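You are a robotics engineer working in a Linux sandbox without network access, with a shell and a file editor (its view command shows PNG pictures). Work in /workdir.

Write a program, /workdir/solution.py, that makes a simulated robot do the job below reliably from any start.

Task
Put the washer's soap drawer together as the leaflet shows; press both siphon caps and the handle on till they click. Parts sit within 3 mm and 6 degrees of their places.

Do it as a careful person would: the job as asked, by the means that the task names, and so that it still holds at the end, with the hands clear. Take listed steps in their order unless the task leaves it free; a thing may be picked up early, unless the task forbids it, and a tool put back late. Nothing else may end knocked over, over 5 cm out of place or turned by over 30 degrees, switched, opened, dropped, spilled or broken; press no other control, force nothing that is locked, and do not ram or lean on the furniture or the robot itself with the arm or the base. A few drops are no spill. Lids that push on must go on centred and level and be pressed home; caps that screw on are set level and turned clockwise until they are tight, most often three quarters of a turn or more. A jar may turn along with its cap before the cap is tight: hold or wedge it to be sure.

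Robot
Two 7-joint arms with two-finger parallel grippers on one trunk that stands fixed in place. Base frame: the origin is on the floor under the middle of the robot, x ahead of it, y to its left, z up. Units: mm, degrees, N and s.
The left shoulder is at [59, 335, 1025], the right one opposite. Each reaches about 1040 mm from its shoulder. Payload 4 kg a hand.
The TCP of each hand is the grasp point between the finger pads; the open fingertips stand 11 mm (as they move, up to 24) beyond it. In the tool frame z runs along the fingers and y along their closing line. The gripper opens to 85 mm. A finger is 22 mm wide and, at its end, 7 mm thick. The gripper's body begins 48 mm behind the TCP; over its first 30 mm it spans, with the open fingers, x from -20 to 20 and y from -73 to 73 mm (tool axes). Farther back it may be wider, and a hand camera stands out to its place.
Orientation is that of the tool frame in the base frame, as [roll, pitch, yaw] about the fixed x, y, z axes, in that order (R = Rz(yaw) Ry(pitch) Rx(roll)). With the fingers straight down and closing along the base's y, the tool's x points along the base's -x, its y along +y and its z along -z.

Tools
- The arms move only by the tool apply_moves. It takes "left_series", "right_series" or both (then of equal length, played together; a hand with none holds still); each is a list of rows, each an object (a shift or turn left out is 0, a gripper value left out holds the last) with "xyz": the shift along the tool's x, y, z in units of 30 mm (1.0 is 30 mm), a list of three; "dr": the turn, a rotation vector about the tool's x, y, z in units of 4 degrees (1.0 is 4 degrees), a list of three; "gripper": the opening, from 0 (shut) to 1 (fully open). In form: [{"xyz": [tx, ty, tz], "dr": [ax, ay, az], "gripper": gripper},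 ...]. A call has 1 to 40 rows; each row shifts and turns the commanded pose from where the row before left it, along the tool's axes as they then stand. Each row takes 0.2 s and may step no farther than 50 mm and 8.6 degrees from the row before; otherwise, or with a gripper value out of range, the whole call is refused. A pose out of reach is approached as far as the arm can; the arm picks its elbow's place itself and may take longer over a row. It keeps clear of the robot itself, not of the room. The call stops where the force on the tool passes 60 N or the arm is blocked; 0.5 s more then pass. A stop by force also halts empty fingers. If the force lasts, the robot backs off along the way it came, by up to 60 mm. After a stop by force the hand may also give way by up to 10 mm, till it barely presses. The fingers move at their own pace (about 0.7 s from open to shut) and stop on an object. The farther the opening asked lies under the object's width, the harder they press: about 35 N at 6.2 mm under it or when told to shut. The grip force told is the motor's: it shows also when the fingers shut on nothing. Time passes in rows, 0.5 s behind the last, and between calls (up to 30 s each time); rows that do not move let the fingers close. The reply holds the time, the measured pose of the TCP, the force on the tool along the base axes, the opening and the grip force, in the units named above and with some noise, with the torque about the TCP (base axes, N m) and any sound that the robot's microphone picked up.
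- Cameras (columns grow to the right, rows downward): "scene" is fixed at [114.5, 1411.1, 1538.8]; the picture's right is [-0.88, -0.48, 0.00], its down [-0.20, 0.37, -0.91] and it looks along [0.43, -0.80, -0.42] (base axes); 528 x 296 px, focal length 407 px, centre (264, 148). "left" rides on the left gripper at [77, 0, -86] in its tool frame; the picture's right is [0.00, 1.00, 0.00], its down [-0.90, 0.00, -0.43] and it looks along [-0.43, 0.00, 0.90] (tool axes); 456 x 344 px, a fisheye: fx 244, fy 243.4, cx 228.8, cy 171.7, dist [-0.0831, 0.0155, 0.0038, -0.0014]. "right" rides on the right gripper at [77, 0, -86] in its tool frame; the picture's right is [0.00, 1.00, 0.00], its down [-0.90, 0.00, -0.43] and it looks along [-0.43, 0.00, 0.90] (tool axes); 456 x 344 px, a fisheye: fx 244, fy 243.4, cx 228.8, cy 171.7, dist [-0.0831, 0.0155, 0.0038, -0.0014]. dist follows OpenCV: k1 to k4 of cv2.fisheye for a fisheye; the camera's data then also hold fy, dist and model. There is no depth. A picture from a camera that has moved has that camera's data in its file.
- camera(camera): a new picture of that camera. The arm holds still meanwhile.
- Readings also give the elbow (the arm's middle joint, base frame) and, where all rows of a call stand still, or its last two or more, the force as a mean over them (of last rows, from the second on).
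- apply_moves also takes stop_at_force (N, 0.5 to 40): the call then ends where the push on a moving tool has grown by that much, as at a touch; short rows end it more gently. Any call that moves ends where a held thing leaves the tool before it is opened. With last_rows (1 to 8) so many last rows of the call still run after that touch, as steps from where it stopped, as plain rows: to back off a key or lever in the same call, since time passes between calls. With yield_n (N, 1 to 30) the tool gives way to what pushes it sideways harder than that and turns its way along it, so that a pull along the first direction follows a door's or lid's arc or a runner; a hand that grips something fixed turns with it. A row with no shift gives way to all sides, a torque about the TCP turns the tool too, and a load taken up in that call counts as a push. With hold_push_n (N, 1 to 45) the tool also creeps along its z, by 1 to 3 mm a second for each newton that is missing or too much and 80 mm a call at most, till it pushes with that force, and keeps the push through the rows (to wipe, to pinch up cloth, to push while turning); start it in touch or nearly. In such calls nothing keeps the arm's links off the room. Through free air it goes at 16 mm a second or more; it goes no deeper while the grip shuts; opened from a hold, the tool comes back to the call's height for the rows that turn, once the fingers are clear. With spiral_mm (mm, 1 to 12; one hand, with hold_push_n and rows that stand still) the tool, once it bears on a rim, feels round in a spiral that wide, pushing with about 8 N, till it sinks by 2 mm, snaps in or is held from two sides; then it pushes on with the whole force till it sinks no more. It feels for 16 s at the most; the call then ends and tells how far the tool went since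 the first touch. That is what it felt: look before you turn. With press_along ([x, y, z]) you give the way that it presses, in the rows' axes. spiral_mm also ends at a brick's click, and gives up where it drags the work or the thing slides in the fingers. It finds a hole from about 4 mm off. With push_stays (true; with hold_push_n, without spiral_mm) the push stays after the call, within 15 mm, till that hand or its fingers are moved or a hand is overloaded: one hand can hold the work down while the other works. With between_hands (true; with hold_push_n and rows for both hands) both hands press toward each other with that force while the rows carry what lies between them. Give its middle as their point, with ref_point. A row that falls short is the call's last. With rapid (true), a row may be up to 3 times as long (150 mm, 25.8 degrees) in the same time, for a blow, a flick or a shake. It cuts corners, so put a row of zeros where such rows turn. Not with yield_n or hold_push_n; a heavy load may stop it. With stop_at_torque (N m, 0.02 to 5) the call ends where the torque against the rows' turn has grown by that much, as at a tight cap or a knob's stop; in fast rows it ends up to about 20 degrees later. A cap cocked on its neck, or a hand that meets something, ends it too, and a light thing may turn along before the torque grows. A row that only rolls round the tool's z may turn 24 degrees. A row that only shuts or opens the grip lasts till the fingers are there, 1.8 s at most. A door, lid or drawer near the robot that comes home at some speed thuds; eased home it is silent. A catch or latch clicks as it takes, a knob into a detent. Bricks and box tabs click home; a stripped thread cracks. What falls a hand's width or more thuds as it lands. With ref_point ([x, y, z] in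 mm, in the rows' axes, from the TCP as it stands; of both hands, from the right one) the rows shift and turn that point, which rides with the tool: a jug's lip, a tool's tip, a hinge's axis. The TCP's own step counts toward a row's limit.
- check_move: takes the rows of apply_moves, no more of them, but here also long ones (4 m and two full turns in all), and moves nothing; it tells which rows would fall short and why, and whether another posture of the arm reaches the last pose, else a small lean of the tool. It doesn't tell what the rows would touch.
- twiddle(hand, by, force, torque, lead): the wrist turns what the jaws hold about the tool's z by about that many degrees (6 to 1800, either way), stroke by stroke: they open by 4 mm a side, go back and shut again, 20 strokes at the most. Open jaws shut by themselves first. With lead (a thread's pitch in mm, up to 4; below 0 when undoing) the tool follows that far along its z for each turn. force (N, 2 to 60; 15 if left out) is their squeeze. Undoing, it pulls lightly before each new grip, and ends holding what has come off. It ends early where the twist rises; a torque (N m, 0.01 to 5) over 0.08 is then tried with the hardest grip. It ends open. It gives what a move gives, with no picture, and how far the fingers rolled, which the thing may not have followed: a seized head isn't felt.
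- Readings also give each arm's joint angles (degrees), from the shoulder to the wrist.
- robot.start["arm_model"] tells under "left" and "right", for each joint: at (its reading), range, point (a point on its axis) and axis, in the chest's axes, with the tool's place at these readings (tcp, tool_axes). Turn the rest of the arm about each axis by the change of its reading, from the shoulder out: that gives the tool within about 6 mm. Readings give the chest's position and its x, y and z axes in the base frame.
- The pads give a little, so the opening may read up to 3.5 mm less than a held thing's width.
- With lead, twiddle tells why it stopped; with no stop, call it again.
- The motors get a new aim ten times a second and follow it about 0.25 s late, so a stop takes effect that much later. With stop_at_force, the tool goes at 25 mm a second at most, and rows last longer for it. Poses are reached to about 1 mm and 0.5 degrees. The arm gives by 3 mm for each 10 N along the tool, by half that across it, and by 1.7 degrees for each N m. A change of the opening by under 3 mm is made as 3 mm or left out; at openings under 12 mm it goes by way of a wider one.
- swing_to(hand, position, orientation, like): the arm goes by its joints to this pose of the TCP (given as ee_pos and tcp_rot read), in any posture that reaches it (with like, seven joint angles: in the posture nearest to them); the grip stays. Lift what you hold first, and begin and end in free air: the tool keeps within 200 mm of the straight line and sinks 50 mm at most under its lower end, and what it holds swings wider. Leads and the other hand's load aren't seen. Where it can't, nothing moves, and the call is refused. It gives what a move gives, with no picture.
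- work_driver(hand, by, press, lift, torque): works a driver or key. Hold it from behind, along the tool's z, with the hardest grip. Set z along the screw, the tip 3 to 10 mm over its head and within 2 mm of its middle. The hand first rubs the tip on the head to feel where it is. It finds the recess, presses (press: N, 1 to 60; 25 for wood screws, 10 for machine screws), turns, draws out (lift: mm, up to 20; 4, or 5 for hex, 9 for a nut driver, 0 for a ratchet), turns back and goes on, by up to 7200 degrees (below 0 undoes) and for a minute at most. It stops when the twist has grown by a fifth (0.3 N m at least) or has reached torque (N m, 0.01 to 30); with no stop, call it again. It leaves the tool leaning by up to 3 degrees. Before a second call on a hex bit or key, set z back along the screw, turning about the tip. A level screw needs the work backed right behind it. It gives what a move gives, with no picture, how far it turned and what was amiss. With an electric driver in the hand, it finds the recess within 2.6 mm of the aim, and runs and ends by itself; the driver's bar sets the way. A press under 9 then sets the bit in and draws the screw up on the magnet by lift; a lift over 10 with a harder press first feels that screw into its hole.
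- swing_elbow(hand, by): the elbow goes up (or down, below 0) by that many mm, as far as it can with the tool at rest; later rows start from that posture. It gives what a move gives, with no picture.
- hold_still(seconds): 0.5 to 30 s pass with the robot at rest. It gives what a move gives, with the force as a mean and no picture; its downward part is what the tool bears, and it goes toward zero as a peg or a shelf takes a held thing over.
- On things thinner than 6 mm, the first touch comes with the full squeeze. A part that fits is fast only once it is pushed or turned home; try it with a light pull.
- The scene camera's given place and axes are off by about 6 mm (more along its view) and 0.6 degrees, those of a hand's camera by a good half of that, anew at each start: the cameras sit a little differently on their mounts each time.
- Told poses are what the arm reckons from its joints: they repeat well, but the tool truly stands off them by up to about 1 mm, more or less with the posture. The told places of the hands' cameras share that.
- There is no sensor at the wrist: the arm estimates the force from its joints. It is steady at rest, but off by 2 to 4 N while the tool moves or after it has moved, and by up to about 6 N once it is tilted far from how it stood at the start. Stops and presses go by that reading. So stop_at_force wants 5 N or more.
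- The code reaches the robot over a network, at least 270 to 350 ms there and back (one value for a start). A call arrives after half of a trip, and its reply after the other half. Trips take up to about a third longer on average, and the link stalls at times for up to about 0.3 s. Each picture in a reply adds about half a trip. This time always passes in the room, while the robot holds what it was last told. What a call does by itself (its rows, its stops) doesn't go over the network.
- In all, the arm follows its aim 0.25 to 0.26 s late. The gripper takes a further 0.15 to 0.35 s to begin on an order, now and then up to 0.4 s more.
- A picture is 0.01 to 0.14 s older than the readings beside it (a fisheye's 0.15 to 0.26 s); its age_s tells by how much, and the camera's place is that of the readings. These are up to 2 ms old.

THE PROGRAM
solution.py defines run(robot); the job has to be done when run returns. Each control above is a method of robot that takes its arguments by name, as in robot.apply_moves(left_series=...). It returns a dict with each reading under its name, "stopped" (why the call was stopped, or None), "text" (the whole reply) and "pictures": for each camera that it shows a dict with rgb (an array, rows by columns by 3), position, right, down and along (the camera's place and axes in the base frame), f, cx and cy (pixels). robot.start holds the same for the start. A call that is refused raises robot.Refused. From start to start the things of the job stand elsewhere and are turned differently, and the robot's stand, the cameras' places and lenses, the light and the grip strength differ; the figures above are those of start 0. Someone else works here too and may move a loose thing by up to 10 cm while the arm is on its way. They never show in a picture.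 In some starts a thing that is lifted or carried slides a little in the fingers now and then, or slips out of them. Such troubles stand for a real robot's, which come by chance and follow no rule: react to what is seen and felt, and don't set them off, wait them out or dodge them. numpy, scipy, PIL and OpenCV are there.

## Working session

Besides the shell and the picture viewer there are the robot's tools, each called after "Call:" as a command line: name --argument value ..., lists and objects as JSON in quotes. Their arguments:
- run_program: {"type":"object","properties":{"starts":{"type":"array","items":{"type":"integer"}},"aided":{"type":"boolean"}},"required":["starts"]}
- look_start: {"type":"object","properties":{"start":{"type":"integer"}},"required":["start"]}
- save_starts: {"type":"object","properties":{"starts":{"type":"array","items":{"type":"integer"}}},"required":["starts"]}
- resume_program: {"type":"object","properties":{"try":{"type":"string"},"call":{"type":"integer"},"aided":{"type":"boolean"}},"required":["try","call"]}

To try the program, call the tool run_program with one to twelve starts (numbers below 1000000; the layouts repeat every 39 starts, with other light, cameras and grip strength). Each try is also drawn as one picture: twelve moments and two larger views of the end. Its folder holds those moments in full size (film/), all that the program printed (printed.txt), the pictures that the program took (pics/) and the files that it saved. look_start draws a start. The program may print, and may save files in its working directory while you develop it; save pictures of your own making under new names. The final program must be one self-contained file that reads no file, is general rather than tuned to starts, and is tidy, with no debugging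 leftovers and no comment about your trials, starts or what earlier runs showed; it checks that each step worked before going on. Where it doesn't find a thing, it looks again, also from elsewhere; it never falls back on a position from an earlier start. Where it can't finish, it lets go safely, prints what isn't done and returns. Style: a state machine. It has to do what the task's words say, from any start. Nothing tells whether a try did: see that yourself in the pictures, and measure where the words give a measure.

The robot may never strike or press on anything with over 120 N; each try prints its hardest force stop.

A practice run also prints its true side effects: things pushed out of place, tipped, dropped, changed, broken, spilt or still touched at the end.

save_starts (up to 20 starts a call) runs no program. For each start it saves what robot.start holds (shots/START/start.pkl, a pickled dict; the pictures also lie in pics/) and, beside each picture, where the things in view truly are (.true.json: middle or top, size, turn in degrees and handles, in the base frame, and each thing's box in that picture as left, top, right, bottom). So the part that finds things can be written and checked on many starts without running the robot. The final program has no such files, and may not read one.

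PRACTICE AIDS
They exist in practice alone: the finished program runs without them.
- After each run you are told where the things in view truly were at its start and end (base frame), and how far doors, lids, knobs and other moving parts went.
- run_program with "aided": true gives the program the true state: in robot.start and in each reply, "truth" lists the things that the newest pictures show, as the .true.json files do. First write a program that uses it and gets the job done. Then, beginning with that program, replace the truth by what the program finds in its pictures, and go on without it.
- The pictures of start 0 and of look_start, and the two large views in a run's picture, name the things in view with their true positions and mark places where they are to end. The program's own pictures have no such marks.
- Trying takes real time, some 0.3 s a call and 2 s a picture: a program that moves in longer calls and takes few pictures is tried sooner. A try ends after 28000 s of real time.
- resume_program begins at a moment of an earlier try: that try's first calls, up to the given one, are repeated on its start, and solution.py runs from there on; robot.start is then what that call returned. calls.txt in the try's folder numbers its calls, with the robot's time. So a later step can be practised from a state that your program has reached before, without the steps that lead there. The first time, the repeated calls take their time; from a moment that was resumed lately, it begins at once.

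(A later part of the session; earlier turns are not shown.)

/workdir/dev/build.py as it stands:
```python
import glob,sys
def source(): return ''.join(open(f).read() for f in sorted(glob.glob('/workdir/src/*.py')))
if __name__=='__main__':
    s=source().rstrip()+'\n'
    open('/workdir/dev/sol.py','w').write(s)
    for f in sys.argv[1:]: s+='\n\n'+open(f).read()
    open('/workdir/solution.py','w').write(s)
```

```bash
cd /workdir; cat src/50_parts.py
```

```text
# ------------------------------------------------------------------ the parts

Grip = namedtuple("Grip", "hold width cost")
LEANS = (0, -10, 10, -20, 20, -30, 30)
STEEP_LEANS = (0, -15, 15, -30, 30, -38, 38, -45, 45, -52, 52)
HALF_TURN = turn(Z, 180)


def pinches(point, closing, approach, width, depth, leans=(0,), cost=0.0):
    """Grips on a point of a part, leant about the closing line, with the camera on either side.
    The lowest corner of the fingertips goes 'depth' beyond the point."""
    for lean, side in itertools.product(leans, (1, -1)):
        forward = carry(turn(closing, lean), approach)
        beyond = (depth - 11 * abs(np.sin(np.radians(lean)))) / np.cos(np.radians(lean))
        tcp = np.asarray(point, float) - (fingertip(width) - beyond) * forward
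        yield Grip(frame_of(tcp, forward, side * closing), width, cost + 0.15 * abs(lean))


def plate_grips(thickness, rims, spans):
    """Grips on a plate in the xz plane: on its faces at points of its rim (x, z, the way in),
    and from edge to edge (x, z, closing line, width)."""
    grips = [grip for x, z, inward in rims for grip in pinches((x, 0, z), Y, inward, thickness, 7, STEEP_LEANS[:5])]
    depths = (thickness / 2 - 0.5, thickness / 2 + 0.7, 7)
    return grips + [grip for (x, z, closing, width), side, depth in itertools.product(spans, (-1, 1), depths)
                    for grip in pinches((x, 0, z), closing, side * Y, width, depth, (0, -8, 8), 12 - depth)]


def corner_first(half, side, top, lean):
    """The way into a gap that is a millimetre wider than the part: one corner dips in and is
    laid against its wall, and the other then swings down past the opposite wall."""
    leant = turn(Y, side * lean, about=side * half * X)
    touch = side * (1.0 - 4.5 * np.tan(np.radians(lean)))
    return [shift(-side * 2.5, 0, top + 7) @ leant, shift(-side * 2.5, 0, top - 4.5) @ leant,
            shift(touch, 0, top - 4.5) @ leant, shift(side, 0, top - 4.5), shift(0, 0, top - 8)]


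class Part(Body):
    """A part of the kit: how it can lie, how it is held, and how it goes to its place.
    Its goal is given in the frame of its base; it goes there against its own z."""

    rests = (turn(X, 90), turn(X, -90))
    twins = (np.eye(4),)
    clicks = passes = False
    hardest_push, least_gap = 50.0, 1.7

    def __init__(self, name, shape, colour, base, goal, rack=None):
        super().__init__(shape, None, colour)
        self.name, self.base, self.goal, self.rack = name, base, goal, rack
        self.fitted = self.clicked = False

    @property
    def down(self):
        """The way down, in the part's own axes."""
        return -self.pose[2, :3]

    @property
    def place(self):
        return self.base.pose @ self.goal

    def level(self):
        """Takes out a tilt of a few degrees, since a part that nearly lies flat does lie flat."""
        down = unit(np.where(np.abs(self.down) < 0.09, 0, self.down))
        self.pose = self.pose @ turn(np.cross(down, self.down), angle(down, self.down), self.shape.middle)

    def marks(self, up_to=np.inf):
        """Some points on it, up to a height over its foot, that a picture of it should show."""
        points = self.shape.creases[0]
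        points = points[points[:, 2] <= up_to]
        return carry(self.pose, points[::1 + len(points) // 30])

    def sides(self):
        """For each picture that is taken before it is gripped, the sides to take it from."""
        return [[heading(azimuth, 80) for azimuth in range(0, 360, 90)], [heading(azimuth, 45) for azimuth in range(0, 360, 30)]]

    def sides_for_aiming(self):
        """The same for the pictures that are taken when it is held before its place."""
        return [[self.place[:3, 1] * side + 0.7 * Z for side in (-1, 1)]]

    def grips(self):
        """Grips with which it can go to its place."""
        raise NotImplementedError

    def loose_grips(self):
        """Grips with which it can be put down elsewhere or passed to the other hand."""
        raise NotImplementedError

    def set_downs(self):
        """Ways to put it down from which it is easier to take, each with what it costs."""
        return [(rest, 0.0) for rest in self.rests]

    def prods(self):
        """Poses of the shut fingers just behind it, from which they can push it home."""
        return []

    def topples(self):
        """Whether it will lie down by itself when it is let go as it stands."""
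        return False

    def entry_path(self):
        """The poses, counted from its goal, through which it is led in."""
        raise NotImplementedError

    def guided(self, hold):
        """The pose of the tool, in the frame of the part, by which it is led in."""
        return hold

    def stations(self):
        """The shifts and turns, in the base frame, from its place to where it is held on the way in."""
        return self.place @ np.array([np.eye(4), shift(z=6) @ self.entry_path()[0]]) @ inverse(self.place)

    def in_place(self):
        distance, degrees = self.miss()
        return distance < 2.4 and degrees < 4.8

    def engaged(self):
        """Whether it sits on its post or in its holes, pressed home or not."""
        x, y, z = carry(inverse(self.place), self.middle) - self.shape.middle
        return self.clicks and np.hypot(x, y) < 3.5 and z < PEG_LENGTH and self.miss()[1] < 9

    def miss(self):
        """How far it is from its place, in mm and in degrees."""
        centre = pose(self.shape.middle)
        return min((apart(self.place @ centre, self.pose @ twin @ centre) for twin in self.twins), key=sum)


class Cap(Part):
    """A siphon cap; its z runs from the open end to the closed one, and it lies on its +y side."""

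    rests = (turn(X, -90), np.eye(4))
    twins = tuple(turn(Z, yaw) for yaw in range(0, 360, 30))
    clicks = True

    def sides(self):
        if abs(self.down[2]) > 0.8:
            return super().sides()
        return super().sides()[:1] + [[self.pose[:3, 2] * side + 0.8 * Z for side in (-1, 1)]]

    def sides_for_aiming(self):
        return [[heading(azimuth, 42) for azimuth in (-90, -65, -40, 40, 65, 90)]]

    def grips(self):
        return [grip for yaw in range(0, 180, 30)
                for grip in pinches((0, 0, 26), heading(yaw), -Z, 2 * CAP_RADIUS, 6, LEANS[:5])]

    def loose_grips(self):
        if abs(self.down[2]) > 0.8:
            down = Z * np.sign(self.down[2])
            return [grip for yaw in range(0, 180, 30) for grip in
                    pinches(self.shape.middle - 4 * down, heading(yaw), down, 2 * CAP_RADIUS, 8, STEEP_LEANS)]
        grips = list(pinches(self.shape.middle, Z, Y, CAP_LENGTH, 8, LEANS, 12))
        for roll, height in itertools.product((0, -12, 12, -24, 24), (21, 27, 14, 32, 8, 37, 1)):
            down = carry(turn(Z, roll), Y)
            grips += pinches((0, 0, height), np.cross(Z, down), down, 2 * CAP_RADIUS, 8.5 - abs(roll) / 4,
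                             STEEP_LEANS, 0.4 * abs(roll) + 0.4 * abs(height - 21))
        return grips

    def set_downs(self):
        return [(np.eye(4), 0.0), (turn(X, -90), 60.0)]

    def prods(self):
        return [grip for yaw in range(0, 180, 30) for grip in pinches((0, 0, CAP_LENGTH + 5), heading(yaw), -Z, 0, 0, LEANS[:5])]

    def entry_path(self):
        return [shift(z=POST_TOP - FLOOR + 5), shift(z=POST_TOP - FLOOR - 10)]

    def miss(self):
        return np.linalg.norm(carry(self.place, self.shape.middle) - self.middle), angle(self.place[:3, 2], self.pose[:3, 2])

    def bore(self, view, others):
        """How plainly the picture shows the open end at z = 0 (above 0) or at the other end (below 0)."""
        for height, sign in ((0, 1), (CAP_LENGTH, -1)):
            middle, rim = (carry(self.pose, circle(1, 0.4) * radius + height * Z) for radius in (2.0, 7.8))
            facing = unit(view.eye - middle.mean(0)) @ self.pose[:3, 2] * -sign
            if facing > 0.4 and view.sees(np.vstack([middle, rim]), others).mean() > 0.85:
                inner, outer = (np.median(sample(view.rgb, view.project(ring)[None])[..., 2]) for ring in (middle, rim))
                return sign * np.clip((0.65 - inner / outer) / 0.2, -1, 1)
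        return 0.0

    def orient(self, views, others):
        """Sets its frame by the open end; tells whether the pictures showed which end that is."""
        vote = sum(self.bore(view, others) for view in views)
        if vote < 0:
            self.pose = self.pose @ turn(X, 180, about=self.shape.middle)
        if abs(self.down[2]) < 0.8:
            self.pose = self.pose @ turn(Z, np.degrees(np.arctan2(-self.down[0], self.down[1])))
        return abs(vote) > 0.5


class Plate(Part):
    """A part that stands on its edge in a rack, and is held at the top by its faces."""

    passes = True

    def sides(self):
        return [[self.pose[:3, 1] * side + 1.4 * Z for side in (-1, 1)]] if self.down[2] < -0.98 else super().sides()


class Divider(Plate):
    """A plate that is held by its tab and slides down between ribs."""

    twins = (np.eye(4), HALF_TURN)

    def grips(self):
        return list(pinches(self.shape.boxes[1].mean(1), Y, -Z, 4, 6.5, LEANS))

    def loose_grips(self):
        half = self.shape.high[0]
        return plate_grips(4, [(0, 61, -Z), (half - 7, 24, -X), (7 - half, 24, X), (0, 7, Z), (18, 7, Z), (-18, 7, Z)],
                           [(0, 24, X, 2 * half), (0, 12, X, 2 * half), (0, 34, X, 2 * half), (0, 34, Z, 68),
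                            (25, 24, Z, 48), (-25, 24, Z, 48)])

    def entry_path(self):
        return corner_first(self.shape.high[0], np.sign(self.goal[0, 3]), RIM - FLOOR, 8.0)


class LongDivider(Divider):
    twins = (np.eye(4),)

    def loose_grips(self):
        return plate_grips(4, [(-15, 63, -Z), (-15, 7, Z), (70, 7, Z)], [(x, 26, Z, 52) for x in (30, 45, -60, 70)])

    def entry_path(self):
        return corner_first(self.shape.high[0], -1, RIM - FLOOR, 2.4)


class Cover(Part):
    rests = (np.eye(4),)

    def sides_for_aiming(self):
        return [[heading(azimuth, 28) for azimuth in range(0, 360, 30)]]

    def grips(self):
        knob = self.shape.boxes[1].mean(1)
        return list(pinches(knob, Y, -Z, 12, 5, LEANS[:5])) + list(pinches(knob, X, -Z, 27, 5, LEANS[:5], 8))

    def loose_grips(self):
        return self.grips() + [grip for x, side, depth in itertools.product((0, 20, -20), (-1, 1), (2, 6))
                               for grip in pinches((x, 0, 7.5), Y, side * Z, 70, depth, STEEP_LEANS[:7], 15 - depth)]

    @property
    def passes(self):
        return self.down[2] > -0.7

    def entry_path(self):
        """Down past the tab of the divider, then up to it."""
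        return [shift(-3, 0, 18), shift(-3, 0, 9.5), shift(z=8.5), shift(z=4)]


class Panel(Plate):
    def sides_for_aiming(self):
        return [[-self.place[:3, 1] + 0.7 * Z]]

    def grips(self):
        return [grip for x in (0, -20, 20) for grip in pinches((x, 0, 71), Y, -Z, 8, 9, LEANS[:5], abs(x))]

    def loose_grips(self):
        return plate_grips(8, [(0, 71, -Z), (0, 9, Z), (71, 40, -X), (-71, 40, X)], [(x, 40, Z, 80) for x in (-25, 25, -45, 45)])

    def entry_path(self):
        """One end is laid against the rail's face, and that end's hook goes over the rail first."""
        leant = turn(Y, 4.0, about=45.5 * X)
        return [shift(2, 2.5, 62) @ leant, shift(2, 2.5, 51.2) @ leant, shift(2, -0.7, 51.2) @ leant,
                shift(2, -0.7, 46.5) @ leant, shift(-1.3, -0.7, 46.5) @ leant, shift(-1, -0.7, 46.5), shift(z=42)]


class Handle(Part):
    """Its z runs from the tips of the pegs to the back of the bar."""

    rests = (turn(X, 90), np.eye(4), turn(X, 180))
    twins = (np.eye(4), HALF_TURN)
    clicks, hardest_push, least_gap = True, 17.0, 0.6

    def sides_for_aiming(self):
        return [[heading(-100, 55)], [heading(-165, 15)], [heading(azimuth, 35) for azimuth in (60, 90, 120, 150)]]

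    def grips(self):
        return [grip for side in (-1, 1) for grip in pinches((0, 0, 28), Z, side * Y, 14, 0.5)]

    def loose_grips(self):
        grips, standing = [], abs(self.down[2]) > 0.75
        down = Z * np.sign(self.down[2]) if standing else Y * np.sign(self.down[1])
        for depth in (5, 1, -2.5):
            for x in (0, -14, 14, -54.5, 54.5):
                grips += pinches((x, 0, 28), Y if standing else Z, down, 16 if standing else 14, depth, LEANS[:5],
                                 0.3 * abs(x) + 2 * (5 - depth))
            for x in (-35, 35) if depth > 0 and not standing else ():
                grips += pinches((x, 0, 8.5), X, down, 14, depth + 1, LEANS[:3], 20 - 2 * depth)
        return grips

    def set_downs(self):
        """Flat on its side; one that stands on its pegs is leant over until it will lie down."""
        if abs(self.down[2]) > 0.75:
            base = np.eye(4) if self.down[2] < 0 else turn(X, 180)
            return [(turn(X, lean) @ base, 0.0) for lean in ((-35, 35) if self.down[2] < 0 else (-50, 50))]
        return [(turn(X, -90) @ twin, 0.0) for twin in self.twins]

    def prods(self):
        return list(pinches((0, 0, 54), Z, Y * np.sign(self.down[1]), 0, 6))

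    def topples(self):
        return 0.5 < abs(self.down[2]) < 0.9

    def entry_path(self):
        return [shift(z=PEG_LENGTH + 5), shift(z=PEG_LENGTH - 2.5)]

    def guided(self, hold):
        """The finger behind the bar only just fits there; the hand leans away from the panel, about the pegs."""
        return turn(X, -2.5 - np.degrees(np.arcsin(hold[2, 2])), about=2 * Z) @ hold


def kit(shell):
    """The parts in the order of the leaflet, with their goals and the racks in which they come."""
    racks = [shift(x, y) for x, y in PLATE_RACKS]
    panel = Panel("front panel", PANEL, "grey", shell, shift(0, 132.5, 0), shift(50, 304))
    return [Cap("siphon cap", CAP, "blue", shell, shift(x, y, FLOOR + 2)) for x, y in POSTS] + [
        LongDivider("long divider", LONG_DIVIDER, "grey", shell, shift(z=FLOOR) @ turn(Z, 90), shift(-100, -20) @ turn(Z, 90)),
        Divider("short divider", PLATE, "green", shell, shift(-ROW, NEAR_SLOTS[0], FLOOR), racks[1]),
        Divider("short divider", PLATE, "green", shell, shift(-ROW, NEAR_SLOTS[1], FLOOR), racks[0]),
        Divider("sieve", SIEVE, "black", shell, shift(ROW, FAR_SLOTS[1], FLOOR), racks[2]),
        Divider("gel flap", PLATE, "orange", shell, shift(ROW, FAR_SLOTS[0], FLOOR), racks[3]),
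        Cover("softener cover", COVER, "blue", shell, shift(-ROW, 69.5, RIM - 6) @ turn(Z, -90)),
        panel,
        Handle("handle", HANDLE, "grey", panel, shift(0, 4 - PEG_LENGTH, HOLE_HEIGHT) @ turn(X, -90), shift(60, 210, 3))]
```

```bash
cd /workdir; cat src/10_head.py src/40_arm.py; cat dev/offline.py
```

```text
"""Puts the washer's soap drawer together in the order of the leaflet.

Every part is found in the hand cameras' pictures by fitting its drawing to them, and is
measured again in the fingers, just over its place, before it is put in.  A state machine
(class Job) takes each part through find, take, aim, fit and check.  Units: mm, degrees, N.
"""
import copy
import heapq
import itertools
from collections import namedtuple
from functools import cached_property, lru_cache, partial

import cv2
import numpy as np
from scipy.linalg import block_diag
from scipy.spatial import cKDTree
from scipy.spatial.distance import cdist
from scipy.spatial.transform import Rotation


class Trouble(Exception):
    """A step did not work out; the state machine looks again."""


# ------------------------------------------------------------------ poses (4 x 4 matrices)

X, Y, Z = np.eye(3)


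def unit(vector):
    return vector / (np.linalg.norm(vector, axis=-1, keepdims=True) + 1e-12)


def pose(position=(0, 0, 0), axes=np.eye(3)):
    result = np.eye(4)
    result[:3, :3], result[:3, 3] = axes, position
    return result


def shift(x=0.0, y=0.0, z=0.0):
    return pose((x, y, z))


def turn(axis, degrees, about=np.zeros(3)):
    axes = Rotation.from_rotvec(unit(np.asarray(axis, float)) * degrees, degrees=True).as_matrix()
    return pose(about - axes @ about, axes)


def inverse(frame):
    return pose(-frame[:3, :3].T @ frame[:3, 3], frame[:3, :3].T)


def carry(frame, points):
    return np.asarray(points, float) @ frame[:3, :3].T + frame[:3, 3]


def nudge(steps):
    """Pose, or poses, of six numbers each: a shift and a rotation vector."""
    steps = np.asarray(steps, float)
    result = np.tile(np.eye(4), steps.shape[:-1] + (1, 1))
    result[..., :3, :3] = Rotation.from_rotvec(steps[..., 3:], degrees=True).as_matrix()
    result[..., :3, 3] = steps[..., :3]
    return result


def offset(origin, frame):
    """The six numbers that lead from one pose to another, in the axes of the first."""
    step = inverse(origin) @ frame
    return np.r_[step[:3, 3], Rotation.from_matrix(step[:3, :3]).as_rotvec(degrees=True)]


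def apart(one, other):
    """Distance and angle between two poses."""
    step = offset(one, other)
    return np.linalg.norm(step[:3]), np.linalg.norm(step[3:])


def angle(one, other):
    return np.degrees(np.arccos(np.clip(unit(one) @ unit(other), -1, 1)))


def frame_of(position, z_axis, y_hint):
    z_axis = unit(np.asarray(z_axis, float))
    x_axis = unit(np.cross(y_hint, z_axis))
    return pose(position, np.column_stack([x_axis, np.cross(z_axis, x_axis), z_axis]))


def above(tool, height):
    """A tool pose raised in the plane of its fingers, so that they slide off what they stand round."""
    return pose(unit(Z - tool[2, 1] * tool[:3, 1]) * height) @ tool


def righted(tool, share):
    """A tool pose with a share of its lean taken out."""
    return turn(np.cross(Z, tool[:3, 2]), share * angle(tool[:3, 2], -Z), about=tool[:3, 3]) @ tool


def heading(azimuth, elevation=0.0):
    a, e = np.radians([azimuth, elevation])
    return np.array([np.cos(a) * np.cos(e), np.sin(a) * np.cos(e), np.sin(e)])


# ------------------------------------------------------------------ the arms

UPPER_ARM, FOREARM, WRIST = 421.0, 314.0, 309.0
USUAL_POSTURE = [-40, 18, -13, 90, 0, 75, 60]
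FOREARM_SHAPE = Shape(rods=[(0, 0, -45, FOREARM, 48)], spacing=15)


def blend(start, end, step=30.0, turn_step=7.5):
    """Poses in even steps along the straight way from one pose to another."""
    way = offset(start, end)
    count = max(1, int(np.ceil(max(np.linalg.norm(way[:3]) / step, np.linalg.norm(way[3:]) / turn_step) - 1e-6)))
    return list(start @ nudge(np.arange(1, count + 1)[:, None] / count * way))


class Arm:
    """One arm: its reach, its moves, its camera and the part it holds."""

    def __init__(self, robot, name, readings):
        self.robot, self.name, self.readings = robot, name, readings
        self.side = 1 if name == "left" else -1
        self.shoulder = np.array([59.0, 335.0 * self.side, 1025.0])
        self.mount, self.white = np.zeros(6), np.full(3, 210, np.float32)
        self.aim, self.load, self.hold, self.way_back, self.clicks = self.tool, None, None, None, 0

    def reading(self, key):
        return np.asarray(self.readings[f"{self.name}_{key}"], float)

    @property
    def tool(self):
        return pose(self.reading("ee_pos"), Rotation.from_euler("xyz", self.reading("tcp_rot"), degrees=True).as_matrix())

    @property
    def opening(self):
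        return float(np.clip(self.reading("opening"), 0, FULL_OPENING))

    @property
    def flipped(self):
        """Whether the shoulder or the wrist is bent the other way than usual."""
        angles = self.reading("joint angles")
        return abs(angles[0]) > 105 or abs(angles[2]) > 120 or angles[5] < 0

    @property
    def hand(self):
        return Body(hand_shape(round(self.opening)), self.tool)

    @property
    def limbs(self):
        wrist = carry(self.tool, -WRIST * Z)
        return [self.hand, Body(FOREARM_SHAPE, frame_of(wrist, self.reading("elbow") - wrist, (1, 2, 3)))]

    def joints(self, tools):
        """Where the wrist and the elbow will be at these tool poses."""
        wrist = tools[..., :3, 3] - WRIST * tools[..., :3, 2]
        span = wrist - self.shoulder
        reach = np.linalg.norm(span, axis=-1, keepdims=True)
        along = np.minimum((UPPER_ARM ** 2 - FOREARM ** 2 + reach ** 2) / (2 * reach), UPPER_ARM)
        outward = unit(np.cross(Z, span)) * self.side
        up = unit(np.cross(span, outward)) * self.side
        return wrist, self.shoulder + unit(span) * along + (0.988 * up + 0.155 * outward) * np.sqrt(UPPER_ARM ** 2 - along ** 2)

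    def bones(self, tool):
        """Points along the middle of the arm, from the back of the hand to the shoulder."""
        corners = [carry(tool, -130 * Z), *self.joints(tool), self.shoulder]
        return np.vstack([np.linspace(start, end, 9) for start, end in zip(corners, corners[1:])])

    def posture(self, tools):
        """For tool poses: the wrist's distance from the shoulder, its bend, its hinge and its twist."""
        (wrist, elbow), forward = self.joints(tools), tools[..., :3, 2]
        forearm = unit(wrist - elbow)
        hinge = unit(np.cross(forward, forearm))
        bend = np.degrees(np.arccos(np.clip((forearm * forward).sum(-1), -1, 1)))
        twist = np.degrees(np.arctan2((hinge * tools[..., :3, 0]).sum(-1), (hinge * tools[..., :3, 1]).sum(-1)))
        return np.linalg.norm(wrist - self.shoulder, axis=-1), bend, hinge, twist

    def trespass(self, tools):
        """How far the wrist would be over on the other arm's side."""
        return np.maximum(-self.side * (tools[..., 1, 3] - WRIST * tools[..., 1, 2]), 0)

    def slack(self, tools):
        """Roughly how many degrees the tightest joint has to spare at these tool poses."""
        tools = np.asarray(tools)
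        reach, bend, _, twist = self.posture(tools)
        return np.min([(724 - reach) / 2, (reach - 280) / 2, bend - 20, 111 - bend, 158 - np.abs(twist),
                       (270 - self.trespass(tools)) / 3], axis=0)

    def sweep(self, corners):
        """Poses along straight lines through the corners; the wrist untwists the way it can."""
        poses, all_twists = [], self.posture(np.array(corners))[3]
        all_twists[0] += 360 * np.round((self.side * self.reading("joint angles")[6] - all_twists[0]) / 360)
        for start, end, twists in zip(corners, corners[1:], zip(all_twists, all_twists[1:])):
            stride = 30.0 if self.load else 42.0
            count = 1 + int(max(apart(start, end)[0] / stride, angle(start[:3, 2], end[:3, 2]) / 4,
                                abs(twists[1] - twists[0]) / 7))
            for share in np.arange(1, count + 1) / count:
                between = start + (end - start) * share
                hinge = self.posture(frame_of(between[:3, 3], between[:3, 2], (1, 2, 3)))[2]
                poses.append(frame_of(between[:3, 3], between[:3, 2], hinge)
                             @ turn(Z, twists[0] + (twists[1] - twists[0]) * share))
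        return poses

    def call(self, rows, **options):
        return self.note(self.robot.apply_moves(**{f"{self.name}_series": rows}, **options))

    def swing(self, goal):
        self.note(self.robot.swing_to(
            hand=self.name, position=goal[:3, 3].tolist(),
            orientation=Rotation.from_matrix(goal[:3, :3]).as_euler("xyz", degrees=True).tolist(),
            like=USUAL_POSTURE))
        self.aim = self.tool

    def raise_elbow(self):
        elbow, usual = self.reading("elbow"), self.joints(self.tool)[1]
        if np.linalg.norm(elbow - usual) > 75 and elbow[2] < usual[2] - 3:
            self.note(self.robot.swing_elbow(hand=self.name, by=float(usual[2] - elbow[2])))

    def can_follow(self, poses):
        rows = self.rows(poses[::-1 - len(poses) // 40][::-1], np.inf, np.inf)
        return "fall short" not in self.robot.check_move(**{f"{self.name}_series": rows})["text"]

    def note(self, reply):
        self.readings.update(reply)
        sounds = " ".join(line for line in reply["text"].splitlines() if "heard" in line)
        self.clicks += sounds.count("snap") + sounds.count("click") - sounds.count("pop")
        if self.load:
            self.load.pose = self.tool @ inverse(self.hold)
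        return reply["stopped"]

    def rows(self, poses, step, turn_step):
        steps = [self.aim]
        for target in poses:
            steps += blend(steps[-1], target, step, turn_step)
        ways = [offset(before, after) for before, after in zip(steps, steps[1:])]
        return [{"xyz": (way[:3] / 30).tolist(), "dr": (way[3:] / 4).tolist()} for way in ways]

    def follow(self, poses, step=45.0, turn_step=8.4, **options):
        """Runs through the poses; returns why it was stopped, or None."""
        rows, stopped = self.rows(poses, step, turn_step) + [{}, {}], None
        while rows and not stopped:
            stopped, rows = self.call(rows[:40], **options), rows[40:]
        self.aim = self.tool if stopped else poses[-1]
        if self.load and not self.holding():
            raise Trouble(f"the {self.load.name} left the fingers")
        return stopped

    def move(self, poses, step=45.0, within=2.5):
        """A move through free air, which has to arrive; what is left over is taken out once."""
        stopped = self.follow(poses, step)
        distance, degrees = apart(self.tool, poses[-1])
        if not stopped and within < max(distance, 2 * degrees) < 15:
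            self.aim = self.tool
            stopped = self.follow(poses[-1:])
            distance, degrees = apart(self.tool, poses[-1])
        if stopped or distance > 4 or degrees > 2:
            self.aim = self.tool
            raise Trouble(f"the {self.name} hand did not get to its place ({stopped or 'out of reach'})")

    def trim(self, target):
        self.move([target], within=0.9)

    def feel_round(self, way):
        """Feels in a small spiral for the hole, pushing lightly along a way."""
        self.call([{}] * 3, hold_push_n=10, spiral_mm=4, press_along=(way @ self.tool[:3, :3]).tolist())
        self.aim = self.tool

    def push(self, way, force, depth=45.0):
        """Pushes harder step by step, giving way to the side, till something clicks; then it eases off."""
        rest, clicks, start = self.reading("force"), self.clicks, self.tool
        for _ in range(20):
            felt = self.reading("force") - rest
            if self.clicks > clicks or -felt @ way > force or (self.tool - start)[:3, 3] @ way > depth:
                break
            if self.follow([pose(3 * way + 0.3 * (felt - way * (felt @ way))) @ self.aim]):
                break
        self.follow([self.tool], step=8)
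        return self.clicks > clicks

    def set_fingers(self, opening):
        self.call([{"gripper": min(opening / FULL_OPENING, 1.0)}, {}, {}])

    def open_round(self, width, gap):
        self.set_fingers(max(width + 2 * gap, 13))

    def grasp(self, part, width):
        self.set_fingers(0)
        if not self.holding() or not -4.5 < self.opening - width < 2.5:
            raise Trouble(f"the fingers did not get hold of the {part.name}")

    def holding(self):
        return self.opening > 0.8 and self.reading("grasp_force") > 8
import build,pickle,glob,json,time,sys,os
exec(build.source())
def truth(s):
    T={}
    for c in ['scene','left','right']:
        for t in json.load(open(f'/workdir/shots/{s}/pics/000_{c}.true.json'))['things']: T[(t['name'],tuple(t['centre']))]=t
    return list(T.values())
class Fake:
    def __init__(s,start): s.start=start
def load(d):
    recs=pickle.load(open(d+'/views.pkl','rb'))
    b=Bench(Fake(recs[0]['readings'])); V=[]
    for r in recs:
        b.readings.update(r['readings']); arm=b.arms[r['arm']=='right']
        V.append(b.view({'pictures':{r['arm']:r['pic']}},arm))
    return b,V
def draw(views,bodies,out,cols=3,s=1.4,imgs=None,others=()):
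    ims=[]
    for i,v in enumerate(views):
        a=cv2.resize((v.rgb if imgs is None else imgs[i]).astype(np.uint8),None,fx=s,fy=s,interpolation=cv2.INTER_CUBIC)
        for b in bodies:
            p,_=v.edges(b,list(bodies)+list(others))
            for u in v.project(carry(b.pose,p)): cv2.circle(a,tuple(int(x*16) for x in (u+.5)*s-.5),8,(255,0,255),-1,shift=4)
        ims.append(a)
    while len(ims)%cols: ims.append(ims[0]*0)
    cv2.imwrite(out,np.vstack([np.hstack(ims[i:i+cols]) for i in range(0,len(ims),cols)])[:,:,::-1])
DIRS={int(d.split('start')[1]):d for d in sorted(glob.glob('/workdir/runs/00[67]_*')) if len(pickle.load(open(d+'/views.pkl','rb')))>5}
np.set_printoptions(suppress=True,linewidth=200)
def ready(s):
    k=pickle.load(open('/workdir/dev/kit.pkl','rb'))[s]; b,V=load(DIRS[s])
    b.shell.pose,b.leaflet.pose=k['shell'],k['leaflet']; b.lay_out(b.shell.pose@inverse(SHELL_STANDS))
    for a,m,w in zip(b.arms,k['mounts'],k['white']): a.mount,a.white=m,w
    for v,d in zip(V,k['drift']): v.drift=d
    for p in b.parts:
        if p.rack is not None: p.pose=b.board.pose@p.rack
    return b,V[2:]
def replay(name,i):
    """bench as it stood at view i of a traced run, and all views up to then"""
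    d=glob.glob(f'/workdir/runs/*{name}')[0]; recs=pickle.load(open(d+'/views.pkl','rb'))
    b=Bench(Fake(recs[0]['readings'])); V=[]
    for r in recs[:i+1]:
        b.readings.update(r['readings']); arm=b.arms[r['arm']=='right']
        V.append(b.view({'pictures':{r['arm']:r['pic']}},arm))
    k=recs[i]['snap']; b.lay_out(k['board']); b.shell.pose,b.leaflet.pose=k['shell'],k['leaflet']
    for p,(q,f) in zip(b.parts,k['parts']): p.pose,p.fitted=q,f
    for a,m,w,l in zip(b.arms,k['mounts'],k['white'],k['loads']):
        a.mount,a.white,a.aim=m,w,a.tool
        if l: a.load,a.hold=b.parts[l[0]],l[1]
    return b,V
def crop(v,c,half=60,n=400,bodies=(),others=()):
    f=frame_of(c,c-v.eye,-Z+0.01*X); g=np.linspace(-half,half,n)
    P=carry(f,np.stack(np.meshgrid(g,g,[0.]),-1)[:,:,0])
    im=np.ascontiguousarray(sample(v.rgb,v.project(P),cv2.INTER_CUBIC).clip(0,255).astype(np.uint8))
    e=carry(inverse(f),v.eye)
    for b in bodies:
        p,_=v.edges(b,list(bodies)+list(others)); q=carry(inverse(f)@b.pose,p); q=e+(q-e)*(-e[2]/(q[:,2:]-e[2]))
        for u in (q[:,:2]+half)/(2*half)*(n-1): cv2.circle(im,tuple(int(x*16) for x in u),14,(255,0,255),-1,cv2.LINE_AA,shift=4)
    return im
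def sheet(ims,cols=4,out='/workdir/tmp/a.png'):
    ims=list(ims)
    while len(ims)%cols: ims.append(ims[0]*0)
    cv2.imwrite(out,np.vstack([np.hstack(ims[i:i+cols]) for i in range(0,len(ims),cols)])[:,:,::-1])
import io,re
def thaw(run,call,state):
    """job as it stood at a state of a traced run"""
    d=glob.glob(f'/workdir/runs/*{run}')[0]
    S=[s for s in pickle.load(open(d+'/states.pkl','rb')) if s[0]==call and s[1]==state][-1]
    N=int(re.findall(rf'== {state} .*views=(\d+) call={call}\n',open(d+'/log.txt').read())[-1])
    recs=pickle.load(open(d+'/views.pkl','rb')); job=Job(Fake(recs[N-1]['readings'])); b=job.bench
    objs=[job,b,*b.arms,b.board,b.table,b.racks,b.shell,b.leaflet,b.surrounds,*b.parts]
    class U(pickle.Unpickler):
        def persistent_load(self,t): return objs[t[1]] if t[0]=='obj' else globals()[t[1]](*t[2]) if t[0]=='nt' else None
    for o,x in zip(objs,U(io.BytesIO(S[2])).load()): vars(o).update(x)
    for a in b.arms:
        b.readings[a.name+'_ee_pos']=a.aim[:3,3]; b.readings[a.name+'_tcp_rot']=Rotation.from_matrix(a.aim[:3,:3]).as_euler('xyz',degrees=True)
    return job
```

```bash
cd /workdir; cat dev/trace.py dev/resume.py dev/lg dev/sl; ls runs | tail -20
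```

```text
# ---- debug tracing (development only)
import pickle, time, os, sys
np.set_printoptions(suppress=True, linewidth=200, precision=2)
_LOG = open('log.txt', 'w'); _REC = []; _JOB = [None]
def log(*a): print(*a, file=_LOG, flush=True)
def _r(x, n=1): return np.round(np.asarray(x, float), n).tolist()
def _wrap(cls, name, after=None, before=None):
    f = getattr(cls, name)
    def g(self, *a, **k):
        c = before(self, *a, **k) if before else None
        r = f(self, *a, **k)
        if after: after(self, r, c, *a, **k)
        return r
    g.__name__ = name; setattr(cls, name, g)
def _snapshot(b):
    return dict(shell=b.shell.pose, leaflet=b.leaflet.pose, board=b.board.pose, parts=[(p.pose, p.fitted) for p in b.parts], mounts=[a.mount for a in b.arms], white=[a.white for a in b.arms],
                loads=[(b.parts.index(a.load), a.hold) if a.load else None for a in b.arms])
import io, base64
_STATES = []; _CALLS = [0]
def _objects(job):
    b = job.bench
    return [job, b, *b.arms, b.board, b.table, b.racks, b.shell, b.leaflet, b.surrounds, *b.parts]
def _freeze(job):
    objs = _objects(job)
    class P(pickle.Pickler):
        def persistent_id(self, o):
            for i, x in enumerate(objs):
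                if o is x: return ('obj', i)
            if isinstance(o, tuple) and hasattr(o, '_fields'): return ('nt', type(o).__name__, tuple(o))
            if isinstance(o, View): return ('none',)
    f = io.BytesIO()
    P(f).dump([{k: v for k, v in vars(o).items() if k not in ('robot', 'readings', 'shape', 'views', 'goal', 'rack', 'base', 'name', 'colour', 'parts', 'arms')} for o in objs])
    return f.getvalue()
def _thaw(job, data):
    objs = _objects(job)
    class U(pickle.Unpickler):
        def persistent_load(self, t):
            return objs[t[1]] if t[0] == 'obj' else globals()[t[1]](*t[2]) if t[0] == 'nt' else None
    for o, d in zip(objs, U(io.BytesIO(data)).load()): vars(o).update(d)
class _Counted:
    def __init__(self, robot): self._r = robot
    def __getattr__(self, k):
        f = getattr(self._r, k)
        if k in ('start', 'Refused'): return f
        def g(*a, **kw):
            _CALLS[0] += 1
            return f(*a, **kw)
        return g
def _state(name):
    def before(job, *a, **k):
        _JOB[0] = job
        _STATES.append((_CALLS[0], name, _freeze(job)))
        log(f"== {name} [{job.part.name if job.part else ''}] t={job.bench.readings['time_s']:.0f} cpu={time.process_time():.0f} views={len(_REC)} call={_CALLS[0]}")
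    return before
for _n, _f in list(vars(Job).items()):
    if callable(_f) and _n not in ('__init__', 'run', 'height', 'close_on', 'carry_on', 'come_behind') and not _n.startswith('_'): _wrap(Job, _n, before=_state(_n))
def _view(b, v, c, reply, arm):
    v.index = len(_REC)
    _REC.append(dict(pic=reply['pictures'][arm.name], arm=arm.name, readings={k: x for k, x in reply.items() if k not in ('pictures', 'arm_model')}, snap=_snapshot(b)))
_wrap(Bench, 'view', _view)
def _truth(b, p):
    T = [t for t in b.readings.get('truth') or [] if p.name in t['name']]
    return _r(min([p.middle - t['centre'] for t in T], key=np.linalg.norm)) if T and p.pose is not None else ''
def _rel(b, p): return _r(carry(inverse(b.board.pose), p.middle)) if p.pose is not None else None
_MER = []
_wrap(Search, 'refine', lambda b, r, c, *a: _MER.append(round(float(r), 2)))
def _spot(s, r, c):
    b, p, views = s.bench, s.part, [e.view for e in s.evidence]
    log('  spot', p.name, r, _rel(b, p), _r(p.down, 2) if r else '', _MER[-8:], _truth(b, p), [v.index for v in views][:4]); _MER.clear()
_wrap(Search, 'spot', _spot, lambda *a: _MER.clear()); _wrap(Search, 'confirm', _spot, lambda *a: _MER.clear())
def _gauge(b, r, c, p, views, slack):
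    log('  gauge', p.name, round(float(r), 2), 'moved', _r(offset(c[0], p.pose)), 'to place', _r(offset(p.place, p.pose)), 'shell', _r(offset(c[1], b.shell.pose)), _truth(b, p), [v.index for v in views])
_wrap(Bench, 'gauge', _gauge, lambda b, p, v, s: (next((a.tool @ inverse(a.hold) for a in b.arms if a.load is p), p.pose), b.shell.pose))
_wrap(Cap, 'bore', lambda p, r, c, v, o: log('  bore', v.index, round(float(r), 2)))
def _plan(job, r, c):
    pl = job.plan; t = job.part.pose @ pl.grip.hold; u = pl.place @ pl.grip.hold
    log('  plan', pl.arm.name, 'final' if pl.final else 'pass' if pl.onward else 'shift', 'w', pl.grip.width, 'tilts', _r([angle(t[:3, 2], -Z), angle(u[:3, 2], -Z)], 0), 'slack', _r(pl.arm.slack([t, u]), 0),
        'room', _r([finger_room(job.bench, job.part, job.part.pose, pl.grip, pl.gap), finger_room(job.bench, job.part, pl.place, pl.grip, 0)]), 'to', _r(carry(inverse(job.bench.board.pose), pl.place[:3, 3]), 0))
_wrap(Job, 'choose_grip', _plan)
_wrap(Job, 'reach', lambda job, r, c: (log('  reach', _MER, _r(offset(c, job.part.pose)), _truth(job.bench, job.part)), _MER.clear()), lambda job: (_MER.clear(), job.part.pose)[1])
_NC = [0]
def _call(arm, r, c, rows, **o):
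    t = arm.readings['text']; _NC[0] += 1
    extra = ' | '.join(l for l in t.split('\n') if l and not any(l.startswith(k) for k in ('time_s', 'left_', 'right_', 'chest', 'left joints', 'right joints', 'head pan')))
    if o or r or extra or (len(rows) <= 3 and (arm.load or rows[0].get('gripper') == 0)):
        h = _r(offset(arm.load.place, arm.load.pose)) if arm.load and apart(arm.load.place, arm.load.pose)[0] < 80 else ''
        log('   call', arm.name[0], len(rows), o or '', 'F', _r(arm.reading('force'), 0), 'open', arm.opening, float(arm.reading('grasp_force')), h, r or extra[:200])
_wrap(Arm, 'call', _call)
def _follow(arm, r, c, poses, *a, **k):
    d = apart(arm.tool, poses[-1])
    if (d[0] > 4 or d[1] > 2) and sys._getframe(2).f_code.co_name not in ('press', 'push'):
        log('   short', arm.name, _r(d), 'goal', _r(poses[-1][:3, 3], 0), _r(poses[-1][:3, 2], 2), 'model', _r([x for i, x in enumerate(arm.posture(poses[-1])) if i != 2], 0), 'q', _r(arm.reading('joint angles'), 0), 'elbow', _r(arm.reading('elbow'), 0))
_wrap(Arm, 'follow', _follow)
_print = print
def print(*a, **k):
    _print(*a, **k)
    if 'file' not in k: log('!!', *a)
_run = run
def run(robot):
    robot = _Counted(robot)
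    try:
        if 'RESUME' in globals():
            _CALLS[0] = RESUME[0]; job = Job(robot); _thaw(job, base64.b64decode(RESUME[2])); job.bench.unrest = job.moves = 0
            globals().get('TWEAK', lambda job: None)(job)
            job.find_board = getattr(job, RESUME[1]); job.run()
        else: _run(robot)
    except Exception:
        import traceback; log(traceback.format_exc()); raise
    finally: pickle.dump(_REC, open('views.pkl', 'wb')); pickle.dump(_STATES, open('states.pkl', 'wb'))
"""python3 resume.py RUN CALL STATE [extra.py]: debug build that goes on from that state"""
import sys,glob,pickle,base64,subprocess
run,call,state=sys.argv[1],int(sys.argv[2]),sys.argv[3]
S=[s for s in pickle.load(open(glob.glob('/workdir/runs/*'+run)[0]+'/states.pkl','rb')) if s[0]==call and s[1]==state][-1]
subprocess.run(['python3','build.py','trace.py']+sys.argv[4:])
open('/workdir/solution.py','a').write('\nRESUME=%r\n'%((call,state,base64.b64encode(S[2]).decode()),))
#!/bin/bash
# lg RUN_START [pattern to start from] [width] : compact log
f=$(ls -d /workdir/runs/*$1)/log.txt
sed -n "/${2:-== find}/,\$p" $f | sed 's/head pan, tilt: \[[^]]*\]\( | \)\?//; s/\.0\([],]\)/\1/g; s/the force on the tool changed by as much as was asked.*/FORCE/; s/{.stop_at_force.: \([0-9]*\)}/s\1/' | grep -v "^== \(choose_part\|size_up\|done\|let_go\|recover\|choose_grip\|take\|set_down\|release\)" | grep -v "^   call . [0-9]* s\(10\|20\|7\) F.*[0-9]  *$" | grep -v "^   call . [0-9]*  F.*[0-9]  *$" | cut -c1-${3:-200}
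#!/bin/bash
cat $(ls -dt /workdir/runs/* | head -1)/log.txt | sed 's/head pan, tilt: \[[^]]*\]\( | \)\?//; s/\.0\([],]\)/\1/g; s/{.stop_at_force.: \([0-9]*\)}/s\1/; s/   call//; s/the force on the tool changed by as much as was asked.*/FORCE/' | cut -c1-${1:-200}
029_start28
030_start12
031_start0
032_start0
033_start25
034_start25
035_start0
036_start1
036_start10
036_start11
036_start14
036_start15
036_start16
036_start18
036_start4
036_start5
036_start6
036_start8
036_start9
037_start9
```

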